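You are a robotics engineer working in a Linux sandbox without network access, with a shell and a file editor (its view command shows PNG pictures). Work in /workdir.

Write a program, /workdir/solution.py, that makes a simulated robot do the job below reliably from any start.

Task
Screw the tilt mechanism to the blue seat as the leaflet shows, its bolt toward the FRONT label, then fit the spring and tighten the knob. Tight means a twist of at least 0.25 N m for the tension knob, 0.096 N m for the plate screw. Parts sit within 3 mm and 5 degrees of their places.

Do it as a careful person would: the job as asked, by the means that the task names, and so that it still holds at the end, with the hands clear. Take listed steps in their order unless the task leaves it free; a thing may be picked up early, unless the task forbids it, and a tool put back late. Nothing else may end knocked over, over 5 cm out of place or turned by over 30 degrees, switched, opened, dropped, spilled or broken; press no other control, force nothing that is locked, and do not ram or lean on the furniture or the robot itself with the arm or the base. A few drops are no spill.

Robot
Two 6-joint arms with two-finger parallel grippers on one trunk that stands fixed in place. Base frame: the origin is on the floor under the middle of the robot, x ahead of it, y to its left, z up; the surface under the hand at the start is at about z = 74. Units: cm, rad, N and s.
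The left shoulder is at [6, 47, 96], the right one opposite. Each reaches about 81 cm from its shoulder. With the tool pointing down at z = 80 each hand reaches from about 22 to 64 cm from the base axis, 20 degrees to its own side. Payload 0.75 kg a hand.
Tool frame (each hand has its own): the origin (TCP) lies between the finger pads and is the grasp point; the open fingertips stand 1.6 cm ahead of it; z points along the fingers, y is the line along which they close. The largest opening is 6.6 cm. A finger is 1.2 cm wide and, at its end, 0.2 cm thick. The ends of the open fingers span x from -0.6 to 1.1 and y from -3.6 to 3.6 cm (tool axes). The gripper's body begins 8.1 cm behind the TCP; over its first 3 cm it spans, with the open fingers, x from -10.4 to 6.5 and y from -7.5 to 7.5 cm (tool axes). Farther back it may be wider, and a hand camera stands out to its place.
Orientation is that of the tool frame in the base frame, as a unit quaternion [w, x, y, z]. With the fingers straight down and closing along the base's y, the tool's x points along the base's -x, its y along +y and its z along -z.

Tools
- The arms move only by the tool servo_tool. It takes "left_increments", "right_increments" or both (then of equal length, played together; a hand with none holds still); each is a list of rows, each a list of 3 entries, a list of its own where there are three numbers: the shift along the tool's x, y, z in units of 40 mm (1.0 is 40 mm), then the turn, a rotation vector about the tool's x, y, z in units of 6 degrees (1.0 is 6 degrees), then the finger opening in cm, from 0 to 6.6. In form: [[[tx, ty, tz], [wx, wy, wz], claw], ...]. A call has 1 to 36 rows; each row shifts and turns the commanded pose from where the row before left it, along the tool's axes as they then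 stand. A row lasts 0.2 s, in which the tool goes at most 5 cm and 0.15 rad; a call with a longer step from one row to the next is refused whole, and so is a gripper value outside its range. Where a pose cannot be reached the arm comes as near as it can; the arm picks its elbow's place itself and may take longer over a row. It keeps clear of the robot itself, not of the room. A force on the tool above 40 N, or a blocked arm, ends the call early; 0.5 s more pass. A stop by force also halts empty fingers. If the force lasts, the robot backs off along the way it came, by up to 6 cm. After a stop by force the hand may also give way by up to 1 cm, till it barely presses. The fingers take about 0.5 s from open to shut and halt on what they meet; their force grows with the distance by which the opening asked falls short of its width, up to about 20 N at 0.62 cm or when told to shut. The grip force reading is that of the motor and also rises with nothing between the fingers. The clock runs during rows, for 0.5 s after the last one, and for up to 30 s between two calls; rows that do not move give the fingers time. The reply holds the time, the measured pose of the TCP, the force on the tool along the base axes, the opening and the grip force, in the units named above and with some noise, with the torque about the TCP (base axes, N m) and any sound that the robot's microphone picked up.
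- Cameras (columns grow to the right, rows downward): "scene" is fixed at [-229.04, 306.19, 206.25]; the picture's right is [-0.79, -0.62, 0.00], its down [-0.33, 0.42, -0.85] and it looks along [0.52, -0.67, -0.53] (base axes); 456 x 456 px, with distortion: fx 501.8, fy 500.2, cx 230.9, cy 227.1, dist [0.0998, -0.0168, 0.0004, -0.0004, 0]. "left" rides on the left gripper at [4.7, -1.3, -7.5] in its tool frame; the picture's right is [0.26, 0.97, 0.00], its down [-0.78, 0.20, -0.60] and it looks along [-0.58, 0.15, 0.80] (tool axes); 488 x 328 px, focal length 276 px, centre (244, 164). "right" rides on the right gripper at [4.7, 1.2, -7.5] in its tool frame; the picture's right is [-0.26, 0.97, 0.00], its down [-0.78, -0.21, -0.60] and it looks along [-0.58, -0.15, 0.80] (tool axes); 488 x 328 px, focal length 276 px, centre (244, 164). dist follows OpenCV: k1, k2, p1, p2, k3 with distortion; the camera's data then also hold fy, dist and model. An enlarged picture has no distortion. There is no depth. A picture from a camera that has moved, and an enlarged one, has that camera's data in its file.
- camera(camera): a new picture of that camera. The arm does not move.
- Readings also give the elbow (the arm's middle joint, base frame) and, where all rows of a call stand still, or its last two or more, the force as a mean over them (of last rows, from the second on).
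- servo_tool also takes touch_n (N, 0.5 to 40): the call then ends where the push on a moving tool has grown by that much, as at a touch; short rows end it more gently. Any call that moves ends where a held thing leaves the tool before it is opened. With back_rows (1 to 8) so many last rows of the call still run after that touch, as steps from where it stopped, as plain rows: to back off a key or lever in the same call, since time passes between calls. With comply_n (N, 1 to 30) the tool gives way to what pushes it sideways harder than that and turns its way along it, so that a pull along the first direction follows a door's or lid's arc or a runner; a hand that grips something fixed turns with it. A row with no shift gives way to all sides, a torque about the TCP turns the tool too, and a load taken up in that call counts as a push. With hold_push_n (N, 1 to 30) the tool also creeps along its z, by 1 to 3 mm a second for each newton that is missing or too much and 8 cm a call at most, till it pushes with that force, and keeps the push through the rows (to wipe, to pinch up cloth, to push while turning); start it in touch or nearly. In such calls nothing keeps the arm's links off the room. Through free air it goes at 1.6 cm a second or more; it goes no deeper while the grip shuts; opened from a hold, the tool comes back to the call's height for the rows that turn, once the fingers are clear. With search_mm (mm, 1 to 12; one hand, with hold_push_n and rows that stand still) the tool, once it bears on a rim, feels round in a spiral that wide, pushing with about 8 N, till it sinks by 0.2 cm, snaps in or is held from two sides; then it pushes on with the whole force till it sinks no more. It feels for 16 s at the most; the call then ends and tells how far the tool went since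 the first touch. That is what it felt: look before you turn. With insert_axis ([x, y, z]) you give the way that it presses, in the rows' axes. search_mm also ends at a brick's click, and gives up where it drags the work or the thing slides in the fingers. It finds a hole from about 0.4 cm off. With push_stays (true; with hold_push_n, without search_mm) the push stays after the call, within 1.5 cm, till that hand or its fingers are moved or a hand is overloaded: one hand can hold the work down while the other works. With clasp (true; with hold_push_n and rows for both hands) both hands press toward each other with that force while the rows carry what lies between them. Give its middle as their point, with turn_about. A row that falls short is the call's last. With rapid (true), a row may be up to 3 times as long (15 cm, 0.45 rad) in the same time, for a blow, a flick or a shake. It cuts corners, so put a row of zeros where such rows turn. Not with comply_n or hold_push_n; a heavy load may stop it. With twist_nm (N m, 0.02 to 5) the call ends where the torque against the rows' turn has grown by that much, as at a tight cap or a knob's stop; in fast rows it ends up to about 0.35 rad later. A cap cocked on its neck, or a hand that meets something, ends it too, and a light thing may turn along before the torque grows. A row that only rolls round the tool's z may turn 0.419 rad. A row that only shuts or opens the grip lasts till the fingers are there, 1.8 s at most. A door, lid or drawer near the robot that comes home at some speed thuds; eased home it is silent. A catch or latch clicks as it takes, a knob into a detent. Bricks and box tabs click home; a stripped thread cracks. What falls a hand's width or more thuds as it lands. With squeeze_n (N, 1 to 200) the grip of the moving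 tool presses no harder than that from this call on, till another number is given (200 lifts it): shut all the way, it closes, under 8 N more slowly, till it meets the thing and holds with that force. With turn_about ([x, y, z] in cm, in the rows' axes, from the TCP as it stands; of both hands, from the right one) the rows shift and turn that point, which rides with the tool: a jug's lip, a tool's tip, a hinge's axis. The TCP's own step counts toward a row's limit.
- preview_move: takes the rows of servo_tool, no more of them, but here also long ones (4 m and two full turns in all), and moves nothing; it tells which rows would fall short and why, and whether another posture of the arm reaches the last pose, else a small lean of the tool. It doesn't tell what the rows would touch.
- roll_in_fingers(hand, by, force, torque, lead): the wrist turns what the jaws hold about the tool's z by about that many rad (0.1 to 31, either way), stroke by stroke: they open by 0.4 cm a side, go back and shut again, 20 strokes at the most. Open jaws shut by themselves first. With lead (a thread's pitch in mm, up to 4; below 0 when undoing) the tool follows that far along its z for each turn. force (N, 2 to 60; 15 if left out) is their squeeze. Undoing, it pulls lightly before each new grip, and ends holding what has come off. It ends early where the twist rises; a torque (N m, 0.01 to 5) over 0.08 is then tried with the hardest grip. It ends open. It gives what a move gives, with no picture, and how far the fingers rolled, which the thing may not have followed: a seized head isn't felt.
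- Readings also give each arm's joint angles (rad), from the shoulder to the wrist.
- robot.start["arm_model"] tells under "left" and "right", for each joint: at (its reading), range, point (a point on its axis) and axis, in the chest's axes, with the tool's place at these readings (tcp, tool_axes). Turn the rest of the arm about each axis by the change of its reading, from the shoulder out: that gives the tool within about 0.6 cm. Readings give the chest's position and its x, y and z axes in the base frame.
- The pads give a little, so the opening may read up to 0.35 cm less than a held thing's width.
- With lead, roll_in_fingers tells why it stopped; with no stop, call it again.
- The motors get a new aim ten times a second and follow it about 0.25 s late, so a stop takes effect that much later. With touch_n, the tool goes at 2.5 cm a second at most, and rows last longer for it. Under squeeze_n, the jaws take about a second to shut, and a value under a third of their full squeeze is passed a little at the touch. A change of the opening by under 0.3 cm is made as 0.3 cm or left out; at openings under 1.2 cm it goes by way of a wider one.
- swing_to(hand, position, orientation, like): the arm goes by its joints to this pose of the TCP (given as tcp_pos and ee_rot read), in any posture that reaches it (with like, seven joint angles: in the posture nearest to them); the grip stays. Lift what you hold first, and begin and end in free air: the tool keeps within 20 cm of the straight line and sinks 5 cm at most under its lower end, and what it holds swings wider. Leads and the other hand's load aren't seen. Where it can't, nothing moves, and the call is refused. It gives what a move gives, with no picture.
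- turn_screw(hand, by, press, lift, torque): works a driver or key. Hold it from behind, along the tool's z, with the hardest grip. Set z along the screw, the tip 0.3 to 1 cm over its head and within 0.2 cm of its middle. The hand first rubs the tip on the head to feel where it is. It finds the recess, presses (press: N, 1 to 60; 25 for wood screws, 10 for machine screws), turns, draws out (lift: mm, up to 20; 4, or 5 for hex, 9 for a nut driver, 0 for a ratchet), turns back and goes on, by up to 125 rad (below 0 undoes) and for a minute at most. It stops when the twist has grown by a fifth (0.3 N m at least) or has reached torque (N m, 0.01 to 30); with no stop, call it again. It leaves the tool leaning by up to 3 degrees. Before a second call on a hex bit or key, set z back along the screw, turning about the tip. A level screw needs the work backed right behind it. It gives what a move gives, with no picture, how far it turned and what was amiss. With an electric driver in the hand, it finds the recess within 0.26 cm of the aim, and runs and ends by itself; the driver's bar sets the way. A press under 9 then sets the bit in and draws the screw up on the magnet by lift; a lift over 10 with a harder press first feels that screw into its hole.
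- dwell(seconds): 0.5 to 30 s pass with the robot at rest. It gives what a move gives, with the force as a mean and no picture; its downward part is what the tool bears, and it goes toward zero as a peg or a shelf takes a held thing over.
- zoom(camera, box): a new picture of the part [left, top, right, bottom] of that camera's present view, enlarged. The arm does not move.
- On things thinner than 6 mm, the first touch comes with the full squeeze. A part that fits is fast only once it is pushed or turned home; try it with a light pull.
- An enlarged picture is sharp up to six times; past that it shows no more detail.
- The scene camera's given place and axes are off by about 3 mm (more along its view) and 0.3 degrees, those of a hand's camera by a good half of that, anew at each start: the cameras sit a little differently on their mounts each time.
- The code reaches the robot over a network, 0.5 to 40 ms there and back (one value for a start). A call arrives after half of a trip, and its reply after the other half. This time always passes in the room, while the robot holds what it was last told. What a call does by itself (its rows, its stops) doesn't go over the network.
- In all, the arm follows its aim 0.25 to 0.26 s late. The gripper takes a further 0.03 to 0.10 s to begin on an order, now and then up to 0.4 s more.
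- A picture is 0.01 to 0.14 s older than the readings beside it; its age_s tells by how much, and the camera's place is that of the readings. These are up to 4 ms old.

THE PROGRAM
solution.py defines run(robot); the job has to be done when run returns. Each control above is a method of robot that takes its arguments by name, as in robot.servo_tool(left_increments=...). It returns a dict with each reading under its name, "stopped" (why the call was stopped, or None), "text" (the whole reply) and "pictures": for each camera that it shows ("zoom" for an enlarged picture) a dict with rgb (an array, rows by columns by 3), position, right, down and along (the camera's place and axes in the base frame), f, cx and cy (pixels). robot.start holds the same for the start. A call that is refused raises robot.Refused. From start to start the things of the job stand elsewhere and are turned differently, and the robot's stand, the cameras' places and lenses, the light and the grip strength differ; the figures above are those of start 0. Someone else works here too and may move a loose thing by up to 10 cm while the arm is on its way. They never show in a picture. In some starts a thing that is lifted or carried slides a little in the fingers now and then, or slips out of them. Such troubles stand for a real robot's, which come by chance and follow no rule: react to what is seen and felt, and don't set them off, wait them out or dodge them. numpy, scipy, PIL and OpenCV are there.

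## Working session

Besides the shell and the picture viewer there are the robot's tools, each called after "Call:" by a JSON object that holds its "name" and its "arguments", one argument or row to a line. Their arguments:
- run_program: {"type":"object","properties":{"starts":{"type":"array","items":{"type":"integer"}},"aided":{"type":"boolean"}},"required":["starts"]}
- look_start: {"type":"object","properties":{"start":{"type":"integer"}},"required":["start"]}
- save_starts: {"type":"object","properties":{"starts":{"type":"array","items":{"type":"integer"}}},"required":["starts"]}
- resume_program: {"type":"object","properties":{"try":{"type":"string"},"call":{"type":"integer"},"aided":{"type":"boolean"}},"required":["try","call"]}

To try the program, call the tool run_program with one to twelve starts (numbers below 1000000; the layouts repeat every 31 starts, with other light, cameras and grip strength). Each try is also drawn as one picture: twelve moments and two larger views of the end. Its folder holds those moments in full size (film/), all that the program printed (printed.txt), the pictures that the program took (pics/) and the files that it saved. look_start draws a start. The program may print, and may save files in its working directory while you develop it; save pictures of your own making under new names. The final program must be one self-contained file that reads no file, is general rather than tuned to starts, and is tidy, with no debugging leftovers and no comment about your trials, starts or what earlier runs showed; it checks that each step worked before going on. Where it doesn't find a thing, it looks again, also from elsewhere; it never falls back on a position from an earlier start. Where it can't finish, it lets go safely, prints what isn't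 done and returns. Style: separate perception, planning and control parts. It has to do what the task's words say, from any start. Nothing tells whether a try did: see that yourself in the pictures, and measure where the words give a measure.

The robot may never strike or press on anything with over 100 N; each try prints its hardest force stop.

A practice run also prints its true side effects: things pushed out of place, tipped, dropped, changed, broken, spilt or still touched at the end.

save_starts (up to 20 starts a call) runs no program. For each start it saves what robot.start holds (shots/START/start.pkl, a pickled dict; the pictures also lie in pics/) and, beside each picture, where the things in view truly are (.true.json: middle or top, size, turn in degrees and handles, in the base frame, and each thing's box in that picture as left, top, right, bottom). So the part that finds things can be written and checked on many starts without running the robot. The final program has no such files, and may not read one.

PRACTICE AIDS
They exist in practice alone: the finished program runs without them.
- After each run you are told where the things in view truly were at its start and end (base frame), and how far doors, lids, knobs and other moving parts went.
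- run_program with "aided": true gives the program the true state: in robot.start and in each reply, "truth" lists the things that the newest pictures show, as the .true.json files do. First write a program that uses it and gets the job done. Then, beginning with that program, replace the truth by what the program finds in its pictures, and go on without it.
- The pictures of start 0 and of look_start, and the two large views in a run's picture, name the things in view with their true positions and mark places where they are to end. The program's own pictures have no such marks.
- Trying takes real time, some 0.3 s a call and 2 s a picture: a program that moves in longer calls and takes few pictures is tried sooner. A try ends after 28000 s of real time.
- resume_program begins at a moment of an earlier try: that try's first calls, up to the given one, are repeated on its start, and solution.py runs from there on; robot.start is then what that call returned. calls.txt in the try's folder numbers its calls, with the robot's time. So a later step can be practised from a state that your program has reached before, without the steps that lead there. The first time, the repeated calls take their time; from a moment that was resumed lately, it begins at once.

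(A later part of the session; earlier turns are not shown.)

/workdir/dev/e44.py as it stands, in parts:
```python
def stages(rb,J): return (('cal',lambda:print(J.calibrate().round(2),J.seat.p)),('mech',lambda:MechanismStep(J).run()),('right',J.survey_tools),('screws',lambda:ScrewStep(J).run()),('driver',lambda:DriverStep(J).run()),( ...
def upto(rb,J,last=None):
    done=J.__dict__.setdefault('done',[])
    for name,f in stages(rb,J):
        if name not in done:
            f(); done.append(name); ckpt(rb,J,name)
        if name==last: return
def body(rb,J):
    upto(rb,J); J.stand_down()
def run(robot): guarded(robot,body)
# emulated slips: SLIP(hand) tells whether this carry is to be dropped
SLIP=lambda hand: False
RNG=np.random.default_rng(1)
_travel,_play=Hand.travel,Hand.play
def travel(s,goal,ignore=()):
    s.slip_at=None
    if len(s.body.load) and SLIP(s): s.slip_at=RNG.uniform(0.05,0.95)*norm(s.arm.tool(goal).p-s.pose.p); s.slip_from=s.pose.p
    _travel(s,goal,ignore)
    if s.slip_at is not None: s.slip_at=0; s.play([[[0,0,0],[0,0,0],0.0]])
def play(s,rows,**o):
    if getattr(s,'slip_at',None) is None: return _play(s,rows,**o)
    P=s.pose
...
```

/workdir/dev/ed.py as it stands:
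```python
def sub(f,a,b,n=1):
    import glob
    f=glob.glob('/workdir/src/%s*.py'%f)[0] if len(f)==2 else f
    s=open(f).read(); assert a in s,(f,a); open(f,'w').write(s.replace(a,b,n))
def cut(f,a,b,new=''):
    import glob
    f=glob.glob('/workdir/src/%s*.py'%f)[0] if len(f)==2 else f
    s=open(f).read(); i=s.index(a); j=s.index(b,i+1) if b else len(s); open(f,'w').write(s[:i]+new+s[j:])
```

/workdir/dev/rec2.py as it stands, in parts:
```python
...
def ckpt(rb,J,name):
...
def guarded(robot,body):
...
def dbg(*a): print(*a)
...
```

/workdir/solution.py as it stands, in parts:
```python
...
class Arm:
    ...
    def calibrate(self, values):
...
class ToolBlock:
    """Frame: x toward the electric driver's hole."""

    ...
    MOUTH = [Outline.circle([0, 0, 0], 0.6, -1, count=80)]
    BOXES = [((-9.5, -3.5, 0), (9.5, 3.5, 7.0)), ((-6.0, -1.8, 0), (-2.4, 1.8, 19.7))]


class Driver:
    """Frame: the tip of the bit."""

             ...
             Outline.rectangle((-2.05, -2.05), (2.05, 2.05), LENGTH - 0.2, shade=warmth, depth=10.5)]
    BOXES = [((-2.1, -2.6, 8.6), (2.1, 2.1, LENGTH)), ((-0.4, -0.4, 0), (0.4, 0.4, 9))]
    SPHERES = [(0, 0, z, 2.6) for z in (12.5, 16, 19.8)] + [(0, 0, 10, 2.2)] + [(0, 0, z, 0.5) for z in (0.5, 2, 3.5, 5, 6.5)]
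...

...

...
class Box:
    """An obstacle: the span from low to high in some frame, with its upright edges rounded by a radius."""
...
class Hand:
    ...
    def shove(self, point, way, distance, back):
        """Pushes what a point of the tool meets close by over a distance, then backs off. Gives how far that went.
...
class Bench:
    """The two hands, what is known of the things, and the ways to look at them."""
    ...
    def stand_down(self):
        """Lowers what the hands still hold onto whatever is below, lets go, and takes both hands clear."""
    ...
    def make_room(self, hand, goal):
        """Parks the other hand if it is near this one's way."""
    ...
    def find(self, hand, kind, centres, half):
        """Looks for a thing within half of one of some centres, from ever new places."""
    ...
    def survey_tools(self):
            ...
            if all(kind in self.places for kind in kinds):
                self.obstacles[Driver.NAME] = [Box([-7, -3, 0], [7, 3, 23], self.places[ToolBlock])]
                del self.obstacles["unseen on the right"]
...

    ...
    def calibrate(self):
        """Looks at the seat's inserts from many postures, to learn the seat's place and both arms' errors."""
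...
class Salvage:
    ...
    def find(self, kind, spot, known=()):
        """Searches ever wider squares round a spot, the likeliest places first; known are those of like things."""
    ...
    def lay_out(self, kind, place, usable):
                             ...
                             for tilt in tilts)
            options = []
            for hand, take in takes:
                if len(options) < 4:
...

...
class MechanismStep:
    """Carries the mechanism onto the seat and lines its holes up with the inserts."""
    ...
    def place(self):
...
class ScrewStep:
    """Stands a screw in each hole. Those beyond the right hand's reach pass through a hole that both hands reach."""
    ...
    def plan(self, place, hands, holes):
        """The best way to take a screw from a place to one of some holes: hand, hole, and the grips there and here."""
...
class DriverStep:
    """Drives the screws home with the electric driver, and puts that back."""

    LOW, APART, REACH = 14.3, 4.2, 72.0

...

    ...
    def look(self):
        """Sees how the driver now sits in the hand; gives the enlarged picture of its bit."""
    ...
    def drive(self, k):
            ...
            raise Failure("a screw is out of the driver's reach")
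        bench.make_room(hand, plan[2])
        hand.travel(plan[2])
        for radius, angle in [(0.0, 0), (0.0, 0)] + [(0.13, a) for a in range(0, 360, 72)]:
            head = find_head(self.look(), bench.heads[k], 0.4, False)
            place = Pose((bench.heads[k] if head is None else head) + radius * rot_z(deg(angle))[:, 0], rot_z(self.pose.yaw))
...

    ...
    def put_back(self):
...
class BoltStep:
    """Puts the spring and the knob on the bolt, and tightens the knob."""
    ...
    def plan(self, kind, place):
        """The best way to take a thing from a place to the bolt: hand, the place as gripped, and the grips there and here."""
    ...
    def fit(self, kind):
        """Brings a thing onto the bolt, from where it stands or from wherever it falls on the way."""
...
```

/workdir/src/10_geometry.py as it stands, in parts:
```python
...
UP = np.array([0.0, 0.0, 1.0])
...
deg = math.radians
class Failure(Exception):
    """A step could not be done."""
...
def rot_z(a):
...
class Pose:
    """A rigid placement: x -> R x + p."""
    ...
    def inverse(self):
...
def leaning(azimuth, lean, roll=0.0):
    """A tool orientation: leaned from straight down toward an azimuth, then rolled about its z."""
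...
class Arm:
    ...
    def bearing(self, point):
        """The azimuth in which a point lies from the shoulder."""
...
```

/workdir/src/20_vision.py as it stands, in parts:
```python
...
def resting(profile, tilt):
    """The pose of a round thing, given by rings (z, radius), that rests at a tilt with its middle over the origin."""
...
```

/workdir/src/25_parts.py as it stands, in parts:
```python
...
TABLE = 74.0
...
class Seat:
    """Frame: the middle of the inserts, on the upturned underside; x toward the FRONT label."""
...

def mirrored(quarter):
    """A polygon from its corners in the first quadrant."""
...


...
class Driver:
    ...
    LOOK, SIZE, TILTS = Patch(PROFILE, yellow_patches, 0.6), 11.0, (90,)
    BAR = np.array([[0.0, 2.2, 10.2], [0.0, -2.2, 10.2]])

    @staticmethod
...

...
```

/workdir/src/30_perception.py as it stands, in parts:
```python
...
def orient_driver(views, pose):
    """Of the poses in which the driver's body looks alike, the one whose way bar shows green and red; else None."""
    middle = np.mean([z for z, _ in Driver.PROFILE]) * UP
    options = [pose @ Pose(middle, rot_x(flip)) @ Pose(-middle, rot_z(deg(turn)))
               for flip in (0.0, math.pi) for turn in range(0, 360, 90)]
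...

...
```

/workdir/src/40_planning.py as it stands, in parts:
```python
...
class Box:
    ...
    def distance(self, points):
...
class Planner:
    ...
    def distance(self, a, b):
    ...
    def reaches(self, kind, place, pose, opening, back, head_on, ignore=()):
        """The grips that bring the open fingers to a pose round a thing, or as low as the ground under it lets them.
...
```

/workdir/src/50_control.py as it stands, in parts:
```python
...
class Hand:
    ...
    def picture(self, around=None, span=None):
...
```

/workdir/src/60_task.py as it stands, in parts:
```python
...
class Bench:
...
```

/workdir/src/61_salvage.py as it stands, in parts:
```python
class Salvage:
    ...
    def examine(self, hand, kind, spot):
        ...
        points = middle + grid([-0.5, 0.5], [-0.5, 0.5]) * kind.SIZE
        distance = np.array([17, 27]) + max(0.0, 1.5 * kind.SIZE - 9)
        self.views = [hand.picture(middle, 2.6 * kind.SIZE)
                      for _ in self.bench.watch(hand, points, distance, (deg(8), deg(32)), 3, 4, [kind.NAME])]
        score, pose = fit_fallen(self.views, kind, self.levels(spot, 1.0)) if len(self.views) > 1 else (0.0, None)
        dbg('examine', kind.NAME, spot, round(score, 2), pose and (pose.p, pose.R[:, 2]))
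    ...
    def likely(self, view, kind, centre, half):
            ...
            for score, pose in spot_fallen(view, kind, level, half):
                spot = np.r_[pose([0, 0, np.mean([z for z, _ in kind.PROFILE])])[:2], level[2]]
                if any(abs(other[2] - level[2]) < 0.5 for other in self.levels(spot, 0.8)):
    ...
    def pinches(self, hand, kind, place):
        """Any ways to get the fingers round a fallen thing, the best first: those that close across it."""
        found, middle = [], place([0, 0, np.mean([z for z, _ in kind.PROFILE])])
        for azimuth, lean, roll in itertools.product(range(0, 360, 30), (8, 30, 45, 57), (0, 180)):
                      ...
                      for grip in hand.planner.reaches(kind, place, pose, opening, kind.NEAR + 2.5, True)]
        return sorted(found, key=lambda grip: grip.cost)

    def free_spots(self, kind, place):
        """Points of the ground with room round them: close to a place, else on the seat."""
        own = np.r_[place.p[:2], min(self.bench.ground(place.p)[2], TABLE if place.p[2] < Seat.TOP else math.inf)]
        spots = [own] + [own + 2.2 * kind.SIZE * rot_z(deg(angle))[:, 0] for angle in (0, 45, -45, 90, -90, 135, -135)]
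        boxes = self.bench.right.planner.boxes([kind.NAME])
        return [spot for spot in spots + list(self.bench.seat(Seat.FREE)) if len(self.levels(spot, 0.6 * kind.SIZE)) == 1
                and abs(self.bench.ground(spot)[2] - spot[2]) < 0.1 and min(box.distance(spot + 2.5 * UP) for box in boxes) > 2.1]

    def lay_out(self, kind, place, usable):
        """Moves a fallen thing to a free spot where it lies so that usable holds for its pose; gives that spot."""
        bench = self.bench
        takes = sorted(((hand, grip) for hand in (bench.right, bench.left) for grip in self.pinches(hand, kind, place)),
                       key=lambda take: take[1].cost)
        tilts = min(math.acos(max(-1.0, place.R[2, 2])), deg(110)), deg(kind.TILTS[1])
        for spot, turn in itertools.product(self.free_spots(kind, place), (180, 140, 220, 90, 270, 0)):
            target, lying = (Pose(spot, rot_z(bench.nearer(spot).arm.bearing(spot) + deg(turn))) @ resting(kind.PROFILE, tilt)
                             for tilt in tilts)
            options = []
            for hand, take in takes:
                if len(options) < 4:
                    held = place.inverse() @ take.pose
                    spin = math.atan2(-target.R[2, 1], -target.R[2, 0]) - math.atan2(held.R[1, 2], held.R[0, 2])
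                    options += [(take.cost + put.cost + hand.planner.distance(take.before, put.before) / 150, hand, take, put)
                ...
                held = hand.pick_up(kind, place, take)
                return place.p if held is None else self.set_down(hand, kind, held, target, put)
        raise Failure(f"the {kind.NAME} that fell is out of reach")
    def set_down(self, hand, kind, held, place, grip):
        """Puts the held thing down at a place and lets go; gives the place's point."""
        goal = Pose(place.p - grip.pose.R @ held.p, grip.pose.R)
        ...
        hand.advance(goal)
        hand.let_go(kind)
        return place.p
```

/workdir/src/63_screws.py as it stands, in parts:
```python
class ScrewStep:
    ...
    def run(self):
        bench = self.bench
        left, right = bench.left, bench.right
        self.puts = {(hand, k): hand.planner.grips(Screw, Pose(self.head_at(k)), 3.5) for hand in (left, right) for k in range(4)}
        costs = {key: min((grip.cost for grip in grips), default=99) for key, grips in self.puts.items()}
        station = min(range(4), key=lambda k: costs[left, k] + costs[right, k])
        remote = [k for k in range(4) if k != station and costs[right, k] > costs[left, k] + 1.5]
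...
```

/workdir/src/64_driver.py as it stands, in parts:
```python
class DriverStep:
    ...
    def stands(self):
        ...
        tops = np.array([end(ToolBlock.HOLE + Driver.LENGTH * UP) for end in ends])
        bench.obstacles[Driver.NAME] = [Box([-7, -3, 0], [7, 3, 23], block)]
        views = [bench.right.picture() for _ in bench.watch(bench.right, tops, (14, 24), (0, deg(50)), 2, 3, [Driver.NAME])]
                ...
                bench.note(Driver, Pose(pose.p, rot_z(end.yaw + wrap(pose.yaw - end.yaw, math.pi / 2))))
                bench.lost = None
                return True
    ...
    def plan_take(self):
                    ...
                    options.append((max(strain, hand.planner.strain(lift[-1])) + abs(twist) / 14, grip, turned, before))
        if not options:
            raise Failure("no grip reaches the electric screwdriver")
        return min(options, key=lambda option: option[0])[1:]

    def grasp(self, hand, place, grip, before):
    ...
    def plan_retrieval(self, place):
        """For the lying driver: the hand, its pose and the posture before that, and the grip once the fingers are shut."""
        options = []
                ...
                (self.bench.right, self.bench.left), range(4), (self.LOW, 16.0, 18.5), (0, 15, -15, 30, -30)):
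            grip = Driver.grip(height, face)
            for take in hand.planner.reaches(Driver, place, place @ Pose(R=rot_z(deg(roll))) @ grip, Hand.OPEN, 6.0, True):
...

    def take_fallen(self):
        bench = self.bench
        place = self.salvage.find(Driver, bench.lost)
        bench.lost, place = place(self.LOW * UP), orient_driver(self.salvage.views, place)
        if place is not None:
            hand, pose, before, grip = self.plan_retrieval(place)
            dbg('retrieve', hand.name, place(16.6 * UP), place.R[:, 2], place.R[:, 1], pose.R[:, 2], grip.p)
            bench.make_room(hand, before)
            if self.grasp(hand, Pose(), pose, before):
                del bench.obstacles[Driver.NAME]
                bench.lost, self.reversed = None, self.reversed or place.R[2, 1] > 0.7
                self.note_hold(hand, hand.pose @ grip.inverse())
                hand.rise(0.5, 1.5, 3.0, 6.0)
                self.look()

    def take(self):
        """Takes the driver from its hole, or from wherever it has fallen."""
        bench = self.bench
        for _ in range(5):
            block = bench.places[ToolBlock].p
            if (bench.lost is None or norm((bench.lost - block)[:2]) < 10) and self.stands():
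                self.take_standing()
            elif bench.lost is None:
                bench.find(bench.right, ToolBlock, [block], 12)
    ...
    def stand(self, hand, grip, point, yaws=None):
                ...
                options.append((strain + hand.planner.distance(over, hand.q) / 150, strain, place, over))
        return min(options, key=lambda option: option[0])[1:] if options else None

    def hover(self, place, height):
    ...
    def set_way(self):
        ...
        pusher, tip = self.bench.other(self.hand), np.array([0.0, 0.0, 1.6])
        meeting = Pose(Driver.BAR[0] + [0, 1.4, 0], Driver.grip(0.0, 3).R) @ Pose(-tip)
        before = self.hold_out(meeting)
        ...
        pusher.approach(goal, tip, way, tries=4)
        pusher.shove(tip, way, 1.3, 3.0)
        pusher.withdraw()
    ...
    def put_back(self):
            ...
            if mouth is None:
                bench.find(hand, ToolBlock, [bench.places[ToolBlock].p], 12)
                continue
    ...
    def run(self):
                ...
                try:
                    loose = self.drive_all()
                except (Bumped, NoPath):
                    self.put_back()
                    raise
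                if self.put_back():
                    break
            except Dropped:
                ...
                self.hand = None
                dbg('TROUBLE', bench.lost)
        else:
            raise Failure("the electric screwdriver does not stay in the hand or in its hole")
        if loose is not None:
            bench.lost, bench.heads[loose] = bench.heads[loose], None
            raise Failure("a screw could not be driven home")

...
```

```bash
cd /workdir && python - <<'E'
exec(open('dev/ed.py').read())
sub('64','''                try:
                    loose = self.drive_all()
                except (Bumped, NoPath):
                    self.put_back()
                    raise
''','''                loose = self.drive_all()
''')
sub('64','''                dbg('TROUBLE', bench.lost)
''','''                dbg('TROUBLE', bench.lost)
            except Failure:
                if self.hand is not None:
                    self.put_back()
                raise
''')
sub('64','''                bench.find(hand, ToolBlock, [bench.places''','''                bench.find(bench.left, ToolBlock, [bench.places''')
sub('64','''            hand.travel(plan[2])
            self.look()
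            mouth =''','''            bench.make_room(hand, plan[2])
            hand.travel(plan[2])
            self.look()
            mouth =''')
sub('64','[Box([-7, -3, 0], [7, 3, 23], block)]','[Box(*ToolBlock.TOOLS, block)]')
sub('60','[Box([-7, -3, 0], [7, 3, 23], self.places[ToolBlock])]','[Box(*ToolBlock.TOOLS, self.places[ToolBlock])]')
sub('25','''((-6.0, -1.8, 0), (-2.4, 1.8, 19.7))]
''','''((-6.0, -1.8, 0), (-2.4, 1.8, 19.7))]
    TOOLS = (-7, -3, 0), (7, 3, 23)   # holds the driver in either hole
''')
sub('25','((-2.1, -2.6, 8.6), (2.1, 2.1, LENGTH))','((-2.1, -2.8, 8.6), (2.1, 2.1, LENGTH))')
sub('64','Driver.BAR[0] + [0, 1.4, 0]','Driver.BAR[0] + [0, 2.0, 0]')
sub('64','pusher.shove(tip, way, 1.3, 3.0)','pusher.shove(tip, way, 1.1, 3.0)')
cut('64','''        options = []
        for hand, face, height, roll''','''            grip = Driver.grip(height, face)''','''        options, heights = [], (17.2,) if self.reversed else (self.LOW, 16.0, 18.5)
        for hand, face, height, roll in itertools.product(
                (self.bench.right, self.bench.left), range(4), heights, (0, 15, -15, 30, -30)):
''')
sub('64','''            hand, pose, before, grip = self.plan_retrieval(place)
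''','''            self.reversed |= bool(place.R[2, 1] > 0.7)   # it has landed on the bar's red end
            hand, pose, before, grip = self.plan_retrieval(place)
''')
sub('64','bench.lost, self.reversed = None, self.reversed or place.R[2, 1] > 0.7','bench.lost = None')
sub('64','LOW, APART, REACH = 14.3, 4.2, 72.0','LOW, APART, REACH = 14.3, 4.2, 72.0')
E
cat >> dev/rec2.py <<'E'
Bench.lost=None
E
python - <<'E'
import re
s=open('/workdir/dev/e44.py').read()
head=s[:s.index('# emulated slips')]; tail=s[s.index('# emulated slips'):]
new='''def stages(rb,J):
    B=J.__dict__.setdefault('B',BoltStep(J)); S=J.__dict__.setdefault('S',ScrewStep(J)); D=J.__dict__.setdefault('D',DriverStep(J))
    return (('cal',lambda:print(J.calibrate().round(2),J.seat.p)),('mech',MechanismStep(J).run),('right',J.survey_tools),('screws',S.run),('driver',S.run,D.run),('spring',lambda:B.fit(Spring)),('knob',lambda:B.fit(Knob)),('tight',B.tighten))
def upto(rb,J,last=None):
    import builtins
    done=J.__dict__.setdefault('done',[])
    for name,*fs in stages(rb,J):
        if name not in done:
            for k in range(3):
                try:
                    for f in fs: f()
                    break
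                except Exception as e:
                    print('STEPFAIL',traceback.format_exc()); builtins.print(name,repr(e)[:200]); J.stand_down()
            else: return
            done.append(name); ckpt(rb,J,name)
        if name==last: return
def body(rb,J):
    upto(rb,J); J.stand_down()
def run(robot): guarded(robot,body)
'''
open('/workdir/dev/e44.py','w').write(new+tail)
E
cat dev/e44.py - > dev/e49.py <<'E'
def body(rb,J):
    global SLIP,RNG
    RNG=np.random.default_rng(int(rb.start['t']*10)); n=[int(RNG.integers(0,6))]
    def SLIP(h):
        n[0]-=1; return n[0]==-1
    upto(rb,J,'driver'); J.stand_down()
E
./par.sh screws dev/e49.py runs/088_start100 runs/088_start102 runs/088_start103 runs/088_start105 runs/088_start106 runs/088_start107 runs/088_start108; python -m pyflakes solution.py | head
```

```text
runs/088_start100 call 440
runs/088_start102 call 552
runs/088_start103 call 479
runs/088_start105 call 497
runs/088_start106 call 617
runs/088_start107 call 429
runs/088_start108 call 455
python3.13: No module named pyflakes
```

Call:
{"name": "resume_program", "arguments": {
  "try": "runs/088_start103",
  "call": 479,
  "aided": true
}}

```text
start 103: the program ran to its end; ended at 1091 s after 528 calls; force stops 0; side effects: none; picture: runs/094_start103/film.png
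truly, at the start (base frame, cm): blue typist seat middle [52.8, 0.0, 76.9], turned -90.0 degrees; tilt mechanism middle [58.6, 37.8, 78.9], turned -89.0 degrees; tension spring middle [48.1, -24.0, 76.0], turned -89.0 degrees; tension knob middle [46.4, -35.4, 76.4], turned -99.0 degrees; plate screw middle [37.4, -22.9, 76.2], turned -103.0 degrees; electric cross screwdriver middle [57.8, -36.0, 89.9], turned -125.0 degrees; way bar (green end pushed in: it drives in; red: o middle [57.4, -35.8, 84.8], slid to 0.5 (shut -0.5, open 0.5); screw block middle [36.2, -28.0, 75.0], turned -103.0 degrees; cross screwdriver middle [62.6, -29.2, 84.1], turned -125.0 degrees; electric cross screwdriver shaft middle [57.8, -36.1, 79.5], turned to 0.0 degrees (shut 0.0, open 360.0); tool block middle [60.3, -32.6, 77.5], turned -125.0 degrees
truly, at the end (base frame, cm): blue typist seat middle [52.8, 0.0, 76.9], turned -90.0 degrees; tilt mechanism middle [58.1, 0.0, 84.7], turned -90.0 degrees; tension spring middle [48.1, -24.0, 76.0], turned -89.0 degrees; tension knob middle [46.4, -35.4, 76.4], turned -99.0 degrees; plate screw middle [45.3, 10.5, 79.5], turned 58.0 degrees; plate screw middle [60.3, 10.4, 80.1], turned 35.0 degrees; screw block middle [36.2, -28.1, 75.0], turned -103.0 degrees; cross screwdriver middle [62.6, -29.2, 84.1], turned -125.0 degrees; electric cross screwdriver shaft middle [50.7, 31.5, 76.1], turned to -6820.8 degrees (shut 0.0, open 360.0)
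truly, parts that move: way bar (green end pushed in: it drives in; red: o slides from -5 (shut) to 5 (open) mm: 5 at the start, 4.5 to 5 on the way, 5 at the end; electric cross screwdriver shaft turns from 0 (shut) to 360 (open) degrees: 0 at the start, -6820.8 to 0.1 on the way, -6820.8 at the end
driver Failure('the electric screwdriver that fell was not found')
driver Failure('the electric screwdriver that fell was not found')
driver Failure('the electric screwdriver that fell was not found')
```

Call:
{"name": "resume_program", "arguments": {
  "try": "runs/088_start105",
  "call": 497,
  "aided": true
}}

```text
start 105: the program ran to its end; ended at 832 s after 222 calls; force stops 0; side effects: none; picture: runs/095_start105/film.png
truly, at the start (base frame, cm): blue typist seat middle [46.4, 2.3, 76.9], turned -92.0 degrees; tilt mechanism middle [45.5, 37.2, 78.9], turned -86.0 degrees; tension spring middle [38.7, -21.8, 76.0], turned -93.0 degrees; tension knob middle [39.8, -32.4, 76.4], turned -102.0 degrees; electric cross screwdriver middle [56.1, -34.7, 89.9], turned -72.0 degrees; cross screwdriver middle [53.5, -26.7, 84.1], turned -72.0 degrees; way bar (green end pushed in: it drives in; red: o middle [55.6, -34.8, 84.8], slid to 0.5 (shut -0.5, open 0.5); screw block middle [31.3, -29.7, 75.0], turned -83.0 degrees; electric cross screwdriver shaft middle [56.1, -34.6, 79.5], turned to 0.0 degrees (shut 0.0, open 360.0); tool block middle [54.8, -30.6, 77.5], turned -72.0 degrees
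truly, at the end (base frame, cm): blue typist seat middle [46.4, 2.3, 76.9], turned -93.0 degrees; tilt mechanism middle [51.7, 2.1, 84.7], turned -92.0 degrees; tension spring middle [38.7, -21.8, 76.0], turned -93.0 degrees; tension knob middle [39.8, -32.4, 76.4], turned -102.0 degrees; plate screw middle [39.4, 13.1, 79.5], turned -8.0 degrees; plate screw middle [54.4, 12.4, 80.1], turned -38.0 degrees; cross screwdriver middle [53.5, -26.7, 84.1], turned -72.0 degrees; screw block middle [31.1, -30.0, 75.0], turned -84.0 degrees; electric cross screwdriver shaft middle [47.5, 19.3, 81.9], turned to -6880.4 degrees (shut 0.0, open 360.0)
truly, parts that move: way bar (green end pushed in: it drives in; red: o slides from -5 (shut) to 5 (open) mm: 5 at the start, 5 to 5 on the way, 5 at the end; electric cross screwdriver shaft turns from 0 (shut) to 360 (open) degrees: 0 at the start, -6880.4 to 0 on the way, -6880.4 at the end
driver Failure('the electric screwdriver lies out of reach')
driver Failure('the electric screwdriver lies out of reach')
driver Failure('the electric screwdriver lies out of reach')
```

```bash
cd /workdir && cat sh.sh; for r in 094 095; do echo == $r; grep -v 'press\|  out\|travel\|body\|  bit\|head \|hover' runs/${r}*/o.txt | cut -c1-200 | head -70; done
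```

```text
#!/bin/bash
# sh.sh N [pattern to drop] : shows the log of a run
for d in runs/$1*; do echo "== $d"; grep -v '^    \|^  File\|^$' $d/o.txt | grep -v "${2:-@@@}" | sed 's/  */ /g' | cut -c1-${W:-150} | tail -${N:-70}; done
== 094
#479 [99.   0.6  0.1  1.2  0.5 99.   1.1  0.1] 2 [1, 0, 3, 2]
#485 driver None
#485 driver (array([-0.173,  0.123, -0.   ]), 8.152531532790164e-05)
#498 gap 4.18 [ 0.54   0.644  1.79  -1.705  1.125 -0.682] [ 0.104  0.02  -0.039]
#506 lifted [-0.01   0.051  9.02 ] [ 0.004 -0.     1.   ] [ 0.539  0.442  1.765 -1.586  1.1   -0.939] [False]
#506 drive right 3 (np.float64(0.0), array([ 1.05 ,  0.394,  1.83 , -1.696,  0.991, -0.902]), array([False]))
#511 look [ 0.025  0.839 -0.212] [ 2.989 -0.39   0.23 ]
#541 drive right 0 (np.float64(0.0), array([ 0.693,  0.552,  1.505, -1.956,  0.419, -0.963]), array([False]))
#547 look [-0.037 -0.024  0.005] [ 0.123  0.2   -0.062]
#584 look [-0.017  0.177  0.012] [ 0.407  0.038 -0.012]
#590 look [ 0.004  0.016 -0.01 ] [ 0.005  0.077 -0.024]
#590 held out [33.965 -0.006 86.85 ] [-0.004  0.001  1.   ] [ 0.709  0.401  1.655 -1.626 -1.027 -1.93 ] [ 0.785 -0.064  2.133  1.955  0.565  1.009] [ 0.     0.    18.678]
#595 REFUSED swing_to it found no way there; nothing moved
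#596 REFUSED swing_to it found no way there; nothing moved
#597 REFUSED swing_to it found no way there; nothing moved
#599 gap 4.18 [0.885 0.139 1.937 2.083 0.485 0.909] [-0.05  -0.065  0.035]
#606 drive left 2 (np.float64(0.0), array([0.586, 0.174, 1.999, 2.212, 0.551, 0.757]), array([False]))
#610 look [ 0.039  0.06  -0.196] [ 0.273 -0.062 -0.063]
#642 drive left 1 (np.float64(0.0), array([0.471, 0.511, 1.458, 1.903, 0.43 , 1.124]), array([False]))
#645 SLIPPED at [ 53.6   9.5 103.5] 0.0 [('plate screw', [45.3, 10.5, 79.5], 0)]
#648 TROUBLE [ 53.581   9.539 103.459]
#679 likely 0.24 [62.661 27.859 74.   ]
#679 examine electric screwdriver [62.661 27.859 74.   ] 0.0 None
#767 STEPFAIL Traceback (most recent call last):
  File "solution.py", line 2998, in upto
    for f in fs: f()
                 ~^^
  File "solution.py", line 2741, in run
    self.take()
    ~~~~~~~~~^^
  File "solution.py", line 2569, in take
    self.take_fallen()
    ~~~~~~~~~~~~~~~~^^
  File "solution.py", line 2545, in take_fallen
    place = self.salvage.find(Driver, bench.lost)
  File "solution.py", line 2004, in find
    raise Failure(f"the {kind.NAME} that fell was not found")
<run_path>.Failure: the electric screwdriver that fell was not found

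#773 [99 99 99 99 99 99 99 99] 0 [1, 2, 3, 0]
#807 likely 0.41 [62.661 27.859 74.   ]
#807 examine electric screwdriver [62.661 27.859 74.   ] 0.0 None
#881 likely 0.17 [ 54.941 -19.381  74.   ]
#891       fallen ['90/74.0:0.40']
#891 examine electric screwdriver [ 54.941 -19.381  74.   ] 0.4 (array([ 36.075, -12.617,  76.2  ]), array([ 0.995, -0.105,  0.   ]))
#891 STEPFAIL Traceback (most recent call last):
  File "solution.py", line 2998, in upto
    for f in fs: f()
                 ~^^
  File "solution.py", line 2741, in run
    self.take()
    ~~~~~~~~~^^
  File "solution.py", line 2569, in take
    self.take_fallen()
    ~~~~~~~~~~~~~~~~^^
  File "solution.py", line 2545, in take_fallen
    place = self.salvage.find(Driver, bench.lost)
  File "solution.py", line 2004, in find
    raise Failure(f"the {kind.NAME} that fell was not found")
<run_path>.Failure: the electric screwdriver that fell was not found

#894 [99 99 99 99 99 99 99 99] 0 [1, 2, 3, 0]
#974 likely 0.31 [62.955 28.592 74.   ]
#974 examine electric screwdriver [62.955 28.592 74.   ] 0.0 None
#1001 STEPFAIL Traceback (most recent call last):
  File "solution.py", line 2998, in upto
    for f in fs: f()
                 ~^^
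  File "solution.py", line 2741, in run
    self.take()
== 095
#497 [99.   0.2  0.1  0.4  0.3 99.   1.   0.1] 3 [1, 0, 2, 3]
#503 driver None
#503 driver (array([-0.126, -0.072, -0.   ]), 0.0018341677745499219)
#512 gap 4.26 [0.125 0.463 2.185 2.735 0.876 0.168] [ 0.034 -0.039  0.048]
#520 lifted [ 0.186 -0.072  9.059] [0.001 0.    1.   ] [0.126 0.207 2.154 2.601 0.616 0.356] [False]
#520 drive right 3 (np.float64(0.0), array([0.626, 0.237, 2.09 , 2.054, 0.799, 0.701]), array([False]))
#526 look [ 0.009  0.231 -0.5  ] [ 0.329 -0.598 -0.159]
#556 drive right 0 (np.float64(0.0), array([0.55 , 0.438, 1.729, 2.22 , 0.517, 0.731]), array([False]))
#562 look [0.024 0.038 0.353] [ 1.025  0.678 -0.183]
#595 look [0.002 0.178 0.099] [ 0.353  0.125 -0.035]
#601 look [ 0.008 -0.001 -0.114] [0.4 0.  0. ]
#601 held out [31.043 -0.068 86.418] [ 0.005 -0.002  1.   ] [0.747 0.348 1.773 1.575 1.024 1.062] [ 0.863 -0.13   2.209  2.073  0.441  1.005] [ 0.     0.    18.598]
#608 gap 4.16 [0.958 0.094 2.016 2.276 0.379 0.84 ] [-0.031 -0.067  0.013]
#613 drive left 2 (np.float64(0.0038686653604633747), array([ 0.606, -0.033,  2.263,  2.261,  0.534,  0.765]), array([False]))
#617 look [0.003 0.052 0.036] [-0.561 -0.043  0.322]
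#651 drive left 1 (np.float64(0.0), array([0.484, 0.303, 1.786, 2.115, 0.41 , 0.965]), array([False]))
#654 SLIPPED at [ 45.2  12.4 103.7] 0.0 [('plate screw', [39.4, 13.1, 79.5], 0), ('electric cro', [47.5, 19.3, 81.9], None), ('way bar (gre', [52.7, 18.1, 81.9], None)]
#657 TROUBLE [ 45.226  12.359 103.703]
#671 likely 0.35 [57.546 15.439 79.8  ]
#680       fallen ['90/79.8:0.77']
#680 examine electric screwdriver [57.546 15.439 79.8  ] 0.78 (array([74.206, 11.371, 82.   ]), array([-0.956,  0.292,  0.   ]))
#680       orient [-0.    -0.     0.     0.    -1.281 -0.653  1.281  0.653]
#680 STEPFAIL Traceback (most recent call last):
  File "solution.py", line 2998, in upto
    for f in fs: f()
                 ~^^
  File "solution.py", line 2741, in run
    self.take()
    ~~~~~~~~~^^
  File "solution.py", line 2569, in take
    self.take_fallen()
    ~~~~~~~~~~~~~~~~^^
  File "solution.py", line 2549, in take_fallen
    hand, pose, before, grip = self.plan_retrieval(place)
                               ~~~~~~~~~~~~~~~~~~~^^^^^^^
  File "solution.py", line 2540, in plan_retrieval
    raise Failure("the electric screwdriver lies out of reach")
<run_path>.Failure: the electric screwdriver lies out of reach

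#686 [99.   0.7  0.1  0.4  0.3 99.   1.   0.1] 3 [1, 0, 2, 3]
#690 likely 0.72 [57.891 16.432 79.8  ]
#699       fallen ['90/79.8:0.79']
#699 examine electric screwdriver [57.891 16.432 79.8  ] 0.79 (array([74.237, 11.421, 82.   ]), array([-0.956,  0.292,  0.   ]))
#699       orient [-0.    -0.     0.     0.    -1.402 -0.652  1.402  0.652]
#699 STEPFAIL Traceback (most recent call last):
  File "solution.py", line 2998, in upto
    for f in fs: f()
                 ~^^
  File "solution.py", line 2741, in run
    self.take()
    ~~~~~~~~~^^
  File "solution.py", line 2569, in take
    self.take_fallen()
    ~~~~~~~~~~~~~~~~^^
  File "solution.py", line 2549, in take_fallen
    hand, pose, before, grip = self.plan_retrieval(place)
                               ~~~~~~~~~~~~~~~~~~~^^^^^^^
  File "solution.py", line 2540, in plan_retrieval
    raise Failure("the electric screwdriver lies out of reach")
<run_path>.Failure: the electric screwdriver lies out of reach

#702 [99.   0.7  0.1  0.4  0.3 99.   1.   0.1] 3 [1, 0, 2, 3]
#706 likely 0.59 [59.682 19.122 74.   ]
#716       fallen ['90/74.0:0.43', '90/79.8:0.75']
#716 examine electric screwdriver [59.682 19.122 74.   ] 0.74 (array([74.142, 11.598, 82.   ]), array([-0.956,  0.292,  0.   ]))
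#716       orient [ 0.     0.     0.     0.    -1.359 -0.829  1.359  0.829]
#716 STEPFAIL Traceback (most recent call last):
  File "solution.py", line 2998, in upto
    for f in fs: f()
                 ~^^
```

```bash
cd /workdir && python - <<'E'
exec(open('dev/ed.py').read())
sub('25','''def mirrored(quarter):''','''def middle_of(kind):
    """The middle of a round thing, in its own frame."""
    heights = [z for z, _ in kind.PROFILE]
    return (min(heights) + max(heights)) / 2 * UP


def mirrored(quarter):''')
sub('25','''    BAR = np.array([[0.0, 2.2, 10.2], [0.0, -2.2, 10.2]])
''','''    OPENING, WIDTHS, NEAR = 6.6, (3.9, 4.5), 5.2
    BAR = np.array([[0.0, 2.2, 10.2], [0.0, -2.2, 10.2]])

    @classmethod
    def grasp(cls, place, R):
        return Pose(place(middle_of(cls)), R)
''')
sub('30','''    middle = np.mean([z for z, _ in Driver.PROFILE]) * UP
''','''    middle = middle_of(Driver)
''')
sub('61','''pose([0, 0, np.mean([z for z, _ in kind.PROFILE])])[:2]''','''pose(middle_of(kind))[:2]''')
cut('61','''        distance = np.array([17, 27])''','''        score, pose = fit_fallen''','''        self.views, distance = [], np.array([17, 27]) + max(0.0, 1.5 * kind.SIZE - 9)
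        for slant in np.radians([(8, 32), (30, 55)]):
            if len(self.views) < 2:
                self.views += [hand.picture(middle, 2.6 * kind.SIZE)
                               for _ in self.bench.watch(hand, points, distance, slant, 3, 4, [kind.NAME])]
''')
cut('61','''        found, middle = [], place(''','''        return sorted(found, key''','''        found, (length, width) = [], (np.ptp(kind.PROFILE, axis=0)[0], 2 * np.max(kind.PROFILE, axis=0)[1])
        for azimuth, lean, roll in itertools.product(range(0, 360, 30), (8, 30, 45, 57), (0, 180)):
            R = leaning(place.yaw + deg(azimuth), deg(lean), deg(roll))
            askew = abs(R[:, 1] @ place.R[:, 2])
            if length * askew + width * (1 - askew) < Hand.OPEN or askew < 0.6:
                opening = min(Hand.OPEN, kind.OPENING + 0.5 * kind.SIZE * askew)
                pose = kind.grasp(place, R) if askew < 0.1 else Pose(place(middle_of(kind)) - 1.2 * R[:, 2], R)
                found += [grip._replace(cost=grip.cost + 3 * askew)
                          for grip in hand.planner.reaches(kind, place, pose, opening, kind.NEAR + 2.5, True)]
''')
cut('61','''    def free_spots''','''            options = []
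''','''    def free_spots(self, kind, place):
        """Points of the ground with room round them: close to a place, else on the seat or to the left of it."""
        bench, point = self.bench, place(middle_of(kind))
        own = np.r_[point[:2], min(bench.ground(point)[2], TABLE if point[2] < Seat.TOP else math.inf)]
        spots = [own] + [own + 11 * rot_z(deg(angle))[:, 0] * min(kind.SIZE / 5, 1.2) for angle in (0, 45, -45, 90, -90, 135, -135)]
        spots += [*bench.seat(Seat.FREE), np.array([42.0, bench.seat.p[1] + 32, TABLE])]
        boxes = bench.right.planner.boxes([kind.NAME])
        return [spot for spot in spots if len(self.levels(spot, 0.6 * kind.SIZE)) == 1
                and abs(bench.ground(spot)[2] - spot[2]) < 0.1 and min(box.distance(spot + 2.5 * UP) for box in boxes) > 2.1]

    def lay_out(self, kind, place, usable):
        """Moves a fallen thing to a free spot where it lies so that usable holds for its pose; gives that spot."""
        bench, spheres = self.bench, np.array(kind.SPHERES)
        takes = sorted(((hand, grip) for hand in (bench.right, bench.left) for grip in self.pinches(hand, kind, place)),
                       key=lambda take: take[1].cost)
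        tilts = min(math.acos(max(-1.0, place.R[2, 2])), deg(110)), deg(max(kind.TILTS[:2]))
        for spot, turn in itertools.product(self.free_spots(kind, place), (180, 140, 220, 90, 270, 0)):
            target, lying = (Pose(spot, rot_z(bench.nearer(spot).arm.bearing(spot) + deg(turn))) @ resting(kind.PROFILE, tilt)
                             for tilt in tilts)
            if any((box.distance(target(spheres[:, :3])) < spheres[:, 3] - 1.0).any() for box in bench.right.planner.boxes([kind.NAME])):
                continue
''')
sub('61','''return place.p if held is None else''','''return place(middle_of(kind)) if held is None else''')
sub('61','''gives the place's point."""''','''gives where its middle is then."""''')
sub('61','''        hand.let_go(kind)
        return place.p''','''        hand.let_go(kind)
        return place(middle_of(kind))''')
sub('64','''        """For the lying driver: the hand, its pose and the posture before that, and the grip once the fingers are shut."""''','''        """For the lying driver: a hand, its pose, the posture before that and the grip once it has shut; or None."""''')
sub('64','''        if not options:
            raise Failure("the electric screwdriver lies out of reach")
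        return min(options, key=lambda option: option[0])[1:]
''','''        return min(options, key=lambda option: option[0])[1:] if options else None
''')
cut('64','''    def take_fallen''','''    def take(self)''','''    def take_fallen(self):
        """Picks the fallen driver up; if it lies badly for that, it is only laid out anew."""
        bench = self.bench
        place = self.salvage.find(Driver, bench.lost)
        bench.lost, place = place(middle_of(Driver)), orient_driver(self.salvage.views, place)
        if place is None:
            return
        self.reversed |= bool(place.R[2, 1] > 0.7)   # it has landed on the bar's red end
        plan = self.plan_retrieval(place)
        if plan is None:
            bench.lost = self.salvage.lay_out(Driver, place, self.plan_retrieval)
            return
        hand, pose, before, grip = plan
        dbg('retrieve', hand.name, place(16.6 * UP), place.R[:, 2], place.R[:, 1], pose.R[:, 2], grip.p)
        bench.make_room(hand, before)
        if self.grasp(hand, Pose(), pose, before):
            del bench.obstacles[Driver.NAME]
            bench.lost = None
            self.note_hold(hand, hand.pose @ grip.inverse())
            hand.rise(0.5, 1.5, 3.0, 6.0)
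            self.look()

''')
sub('63','''        left, right = bench.left, bench.right
        self.puts =''','''        left, right = bench.left, bench.right
        if all(head is not None for head in self.heads):
            return
        self.puts =''')
E
sed -n '/def free_spots/,/def set_down/p' src/61_salvage.py; grep -n "place.yaw" src/61*; ./par.sh screws dev/e49.py runs/088_start100 runs/088_start102 runs/088_start103 runs/088_start105 runs/088_start106 runs/088_start107 runs/088_start108
```

```text
    def free_spots(self, kind, place):
        """Points of the ground with room round them: close to a place, else on the seat or to the left of it."""
        bench, point = self.bench, place(middle_of(kind))
        own = np.r_[point[:2], min(bench.ground(point)[2], TABLE if point[2] < Seat.TOP else math.inf)]
        spots = [own] + [own + 11 * rot_z(deg(angle))[:, 0] * min(kind.SIZE / 5, 1.2) for angle in (0, 45, -45, 90, -90, 135, -135)]
        spots += [*bench.seat(Seat.FREE), np.array([42.0, bench.seat.p[1] + 32, TABLE])]
        boxes = bench.right.planner.boxes([kind.NAME])
        return [spot for spot in spots if len(self.levels(spot, 0.6 * kind.SIZE)) == 1
                and abs(bench.ground(spot)[2] - spot[2]) < 0.1 and min(box.distance(spot + 2.5 * UP) for box in boxes) > 2.1]

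    def lay_out(self, kind, place, usable):
        """Moves a fallen thing to a free spot where it lies so that usable holds for its pose; gives that spot."""
        bench, spheres = self.bench, np.array(kind.SPHERES)
        takes = sorted(((hand, grip) for hand in (bench.right, bench.left) for grip in self.pinches(hand, kind, place)),
                       key=lambda take: take[1].cost)
        tilts = min(math.acos(max(-1.0, place.R[2, 2])), deg(110)), deg(max(kind.TILTS[:2]))
        for spot, turn in itertools.product(self.free_spots(kind, place), (180, 140, 220, 90, 270, 0)):
            target, lying = (Pose(spot, rot_z(bench.nearer(spot).arm.bearing(spot) + deg(turn))) @ resting(kind.PROFILE, tilt)
                             for tilt in tilts)
            if any((box.distance(target(spheres[:, :3])) < spheres[:, 3] - 1.0).any() for box in bench.right.planner.boxes([kind.NAME])):
                continue
            options = []
            for hand, take in takes:
                if len(options) < 4:
                    held = place.inverse() @ take.pose
                    spin = math.atan2(-target.R[2, 1], -target.R[2, 0]) - math.atan2(held.R[1, 2], held.R[0, 2])
                    options += [(take.cost + put.cost + hand.planner.distance(take.before, put.before) / 150, hand, take, put)
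                                for put in hand.planner.reaches(kind, target, target @ Pose(R=rot_z(spin)) @ held,
                                                                take.opening, kind.NEAR + 2.5, False)]
            if options and usable(lying):
                _, hand, take, put = min(options, key=lambda option: option[0])
                dbg('lay out', hand.name, spot, turn, take.cost, take.pose.R[:, 2], put.pose.R[:, 2])
                bench.make_room(hand, take.before)
                held = hand.pick_up(kind, place, take)
                return place(middle_of(kind)) if held is None else self.set_down(hand, kind, held, target, put)
        raise Failure(f"the {kind.NAME} that fell is out of reach")

    def set_down(self, hand, kind, held, place, grip):
80:            R = leaning(place.yaw + deg(azimuth), deg(lean), deg(roll))runs/088_start100 call 440
runs/088_start102 call 552
runs/088_start103 call 479
runs/088_start105 call 497
runs/088_start106 call 617
runs/088_start107 call 429
runs/088_start108 call 455
```

```bash
cd /workdir && python - <<'E'
exec(open('dev/ed.py').read())
sub('61','''[own + 11 * rot_z(deg(angle))[:, 0] * min(kind.SIZE / 5, 1.2) for angle in (0, 45, -45, 90, -90, 135, -135)]''','''[own + min(2.2 * kind.SIZE, 13) * rot_z(deg(angle))[:, 0] for angle in (0, 45, -45, 90, -90, 135, -135)]''')
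sub('61','''leaning(place.yaw + deg(azimuth),''','''leaning(math.atan2(place.R[1, 2], place.R[0, 2]) + deg(azimuth),''')
E
./par.sh screws dev/e49.py runs/088_start100 runs/088_start102 runs/088_start103 runs/088_start105 runs/088_start106 runs/088_start107 runs/088_start108 2>/dev/null
cat > dl.sh <<'E'
#!/bin/bash
# dl.sh run... : short driver log
for r in "$@"; do for d in runs/${r}*; do echo == $d; grep -v '^    \|^  File\|^$\|press\|  out\|travel\|body\|  bit\|head \|hover\|REFUSED\|Traceback\| look\| drive ' $d/o.txt | sed 's/  */ /g' | cut -c1-${W:-170} | tail -${N:-45}; done; done
E
chmod +x dl.sh
```

```text
(no output)
```

Call:
{"name": "resume_program", "arguments": {
  "try": "runs/088_start103",
  "call": 479,
  "aided": true
}}

```text
start 103: the program ran to its end; ended at 1766 s after 1280 calls; force stops 0; side effects: none; picture: runs/096_start103/film.png
truly, at the start (base frame, cm): blue typist seat middle [52.8, 0.0, 76.9], turned -90.0 degrees; tilt mechanism middle [58.6, 37.8, 78.9], turned -89.0 degrees; tension spring middle [48.1, -24.0, 76.0], turned -89.0 degrees; tension knob middle [46.4, -35.4, 76.4], turned -99.0 degrees; plate screw middle [37.4, -22.9, 76.2], turned -103.0 degrees; electric cross screwdriver middle [57.8, -36.0, 89.9], turned -125.0 degrees; way bar (green end pushed in: it drives in; red: o middle [57.4, -35.8, 84.8], slid to 0.5 (shut -0.5, open 0.5); screw block middle [36.2, -28.0, 75.0], turned -103.0 degrees; cross screwdriver middle [62.6, -29.2, 84.1], turned -125.0 degrees; electric cross screwdriver shaft middle [57.8, -36.1, 79.5], turned to 0.0 degrees (shut 0.0, open 360.0); tool block middle [60.3, -32.6, 77.5], turned -125.0 degrees
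truly, at the end (base frame, cm): blue typist seat middle [53.0, -0.3, 76.9], turned -92.0 degrees; tilt mechanism middle [58.3, -0.4, 84.7], turned -91.0 degrees; tension spring middle [48.1, -24.0, 76.0], turned -89.0 degrees; tension knob middle [46.4, -35.4, 76.4], turned -99.0 degrees; electric cross screwdriver middle [57.9, -36.3, 89.9], turned -141.0 degrees; way bar (green end pushed in: it drives in; red: o middle [58.2, -36.6, 84.8], slid to -0.5 (shut -0.5, open 0.5); screw block middle [36.2, -28.1, 75.0], turned -103.0 degrees; electric cross screwdriver shaft middle [57.9, -36.1, 79.5], turned to 72990.9 degrees (shut 0.0, open 360.0); cross screwdriver middle [62.6, -29.2, 84.1], turned -125.0 degrees
truly, parts that move: way bar (green end pushed in: it drives in; red: o slides from -5 (shut) to 5 (open) mm: 5 at the start, -5 to 5 on the way, -5 at the end; electric cross screwdriver shaft turns from 0 (shut) to 360 (open) degrees: 0 at the start, -6820.8 to 72991.1 on the way, 72990.9 at the end
driver Bumped('right hand: stopped (right hand): the arm was blocked; the commanded pose is now the measured one')
driver Failure("the driver's hole is out of reach")
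driver Failure('the left hand cannot reach [60.5  9.7 98.5] from where it is')
```

Call:
{"name": "resume_program", "arguments": {
  "try": "runs/088_start105",
  "call": 497,
  "aided": true
}}

```text
start 105: the program ran to its end; ended at 977 s after 382 calls; force stops 0; side effects: none; picture: runs/097_start105/film.png
truly, at the start (base frame, cm): blue typist seat middle [46.4, 2.3, 76.9], turned -92.0 degrees; tilt mechanism middle [45.5, 37.2, 78.9], turned -86.0 degrees; tension spring middle [38.7, -21.8, 76.0], turned -93.0 degrees; tension knob middle [39.8, -32.4, 76.4], turned -102.0 degrees; electric cross screwdriver middle [56.1, -34.7, 89.9], turned -72.0 degrees; cross screwdriver middle [53.5, -26.7, 84.1], turned -72.0 degrees; way bar (green end pushed in: it drives in; red: o middle [55.6, -34.8, 84.8], slid to 0.5 (shut -0.5, open 0.5); screw block middle [31.3, -29.7, 75.0], turned -83.0 degrees; electric cross screwdriver shaft middle [56.1, -34.6, 79.5], turned to 0.0 degrees (shut 0.0, open 360.0); tool block middle [54.8, -30.6, 77.5], turned -72.0 degrees
truly, at the end (base frame, cm): blue typist seat middle [46.4, 2.3, 76.9], turned -93.0 degrees; tilt mechanism middle [51.7, 2.1, 84.7], turned -92.0 degrees; tension spring middle [38.7, -21.8, 76.0], turned -93.0 degrees; tension knob middle [39.8, -32.4, 76.4], turned -102.0 degrees; electric cross screwdriver middle [56.3, -34.6, 89.9], turned -86.0 degrees; screw block middle [31.1, -30.0, 75.0], turned -84.0 degrees; electric cross screwdriver shaft middle [56.2, -34.6, 79.5], turned to -9152.1 degrees (shut 0.0, open 360.0)
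truly, parts that move: way bar (green end pushed in: it drives in; red: o slides from -5 (shut) to 5 (open) mm: 5 at the start, 5 to 5 on the way, 5 at the end; electric cross screwdriver shaft turns from 0 (shut) to 360 (open) degrees: 0 at the start, -9152.1 to 0.4 on the way, -9152.1 at the end
```

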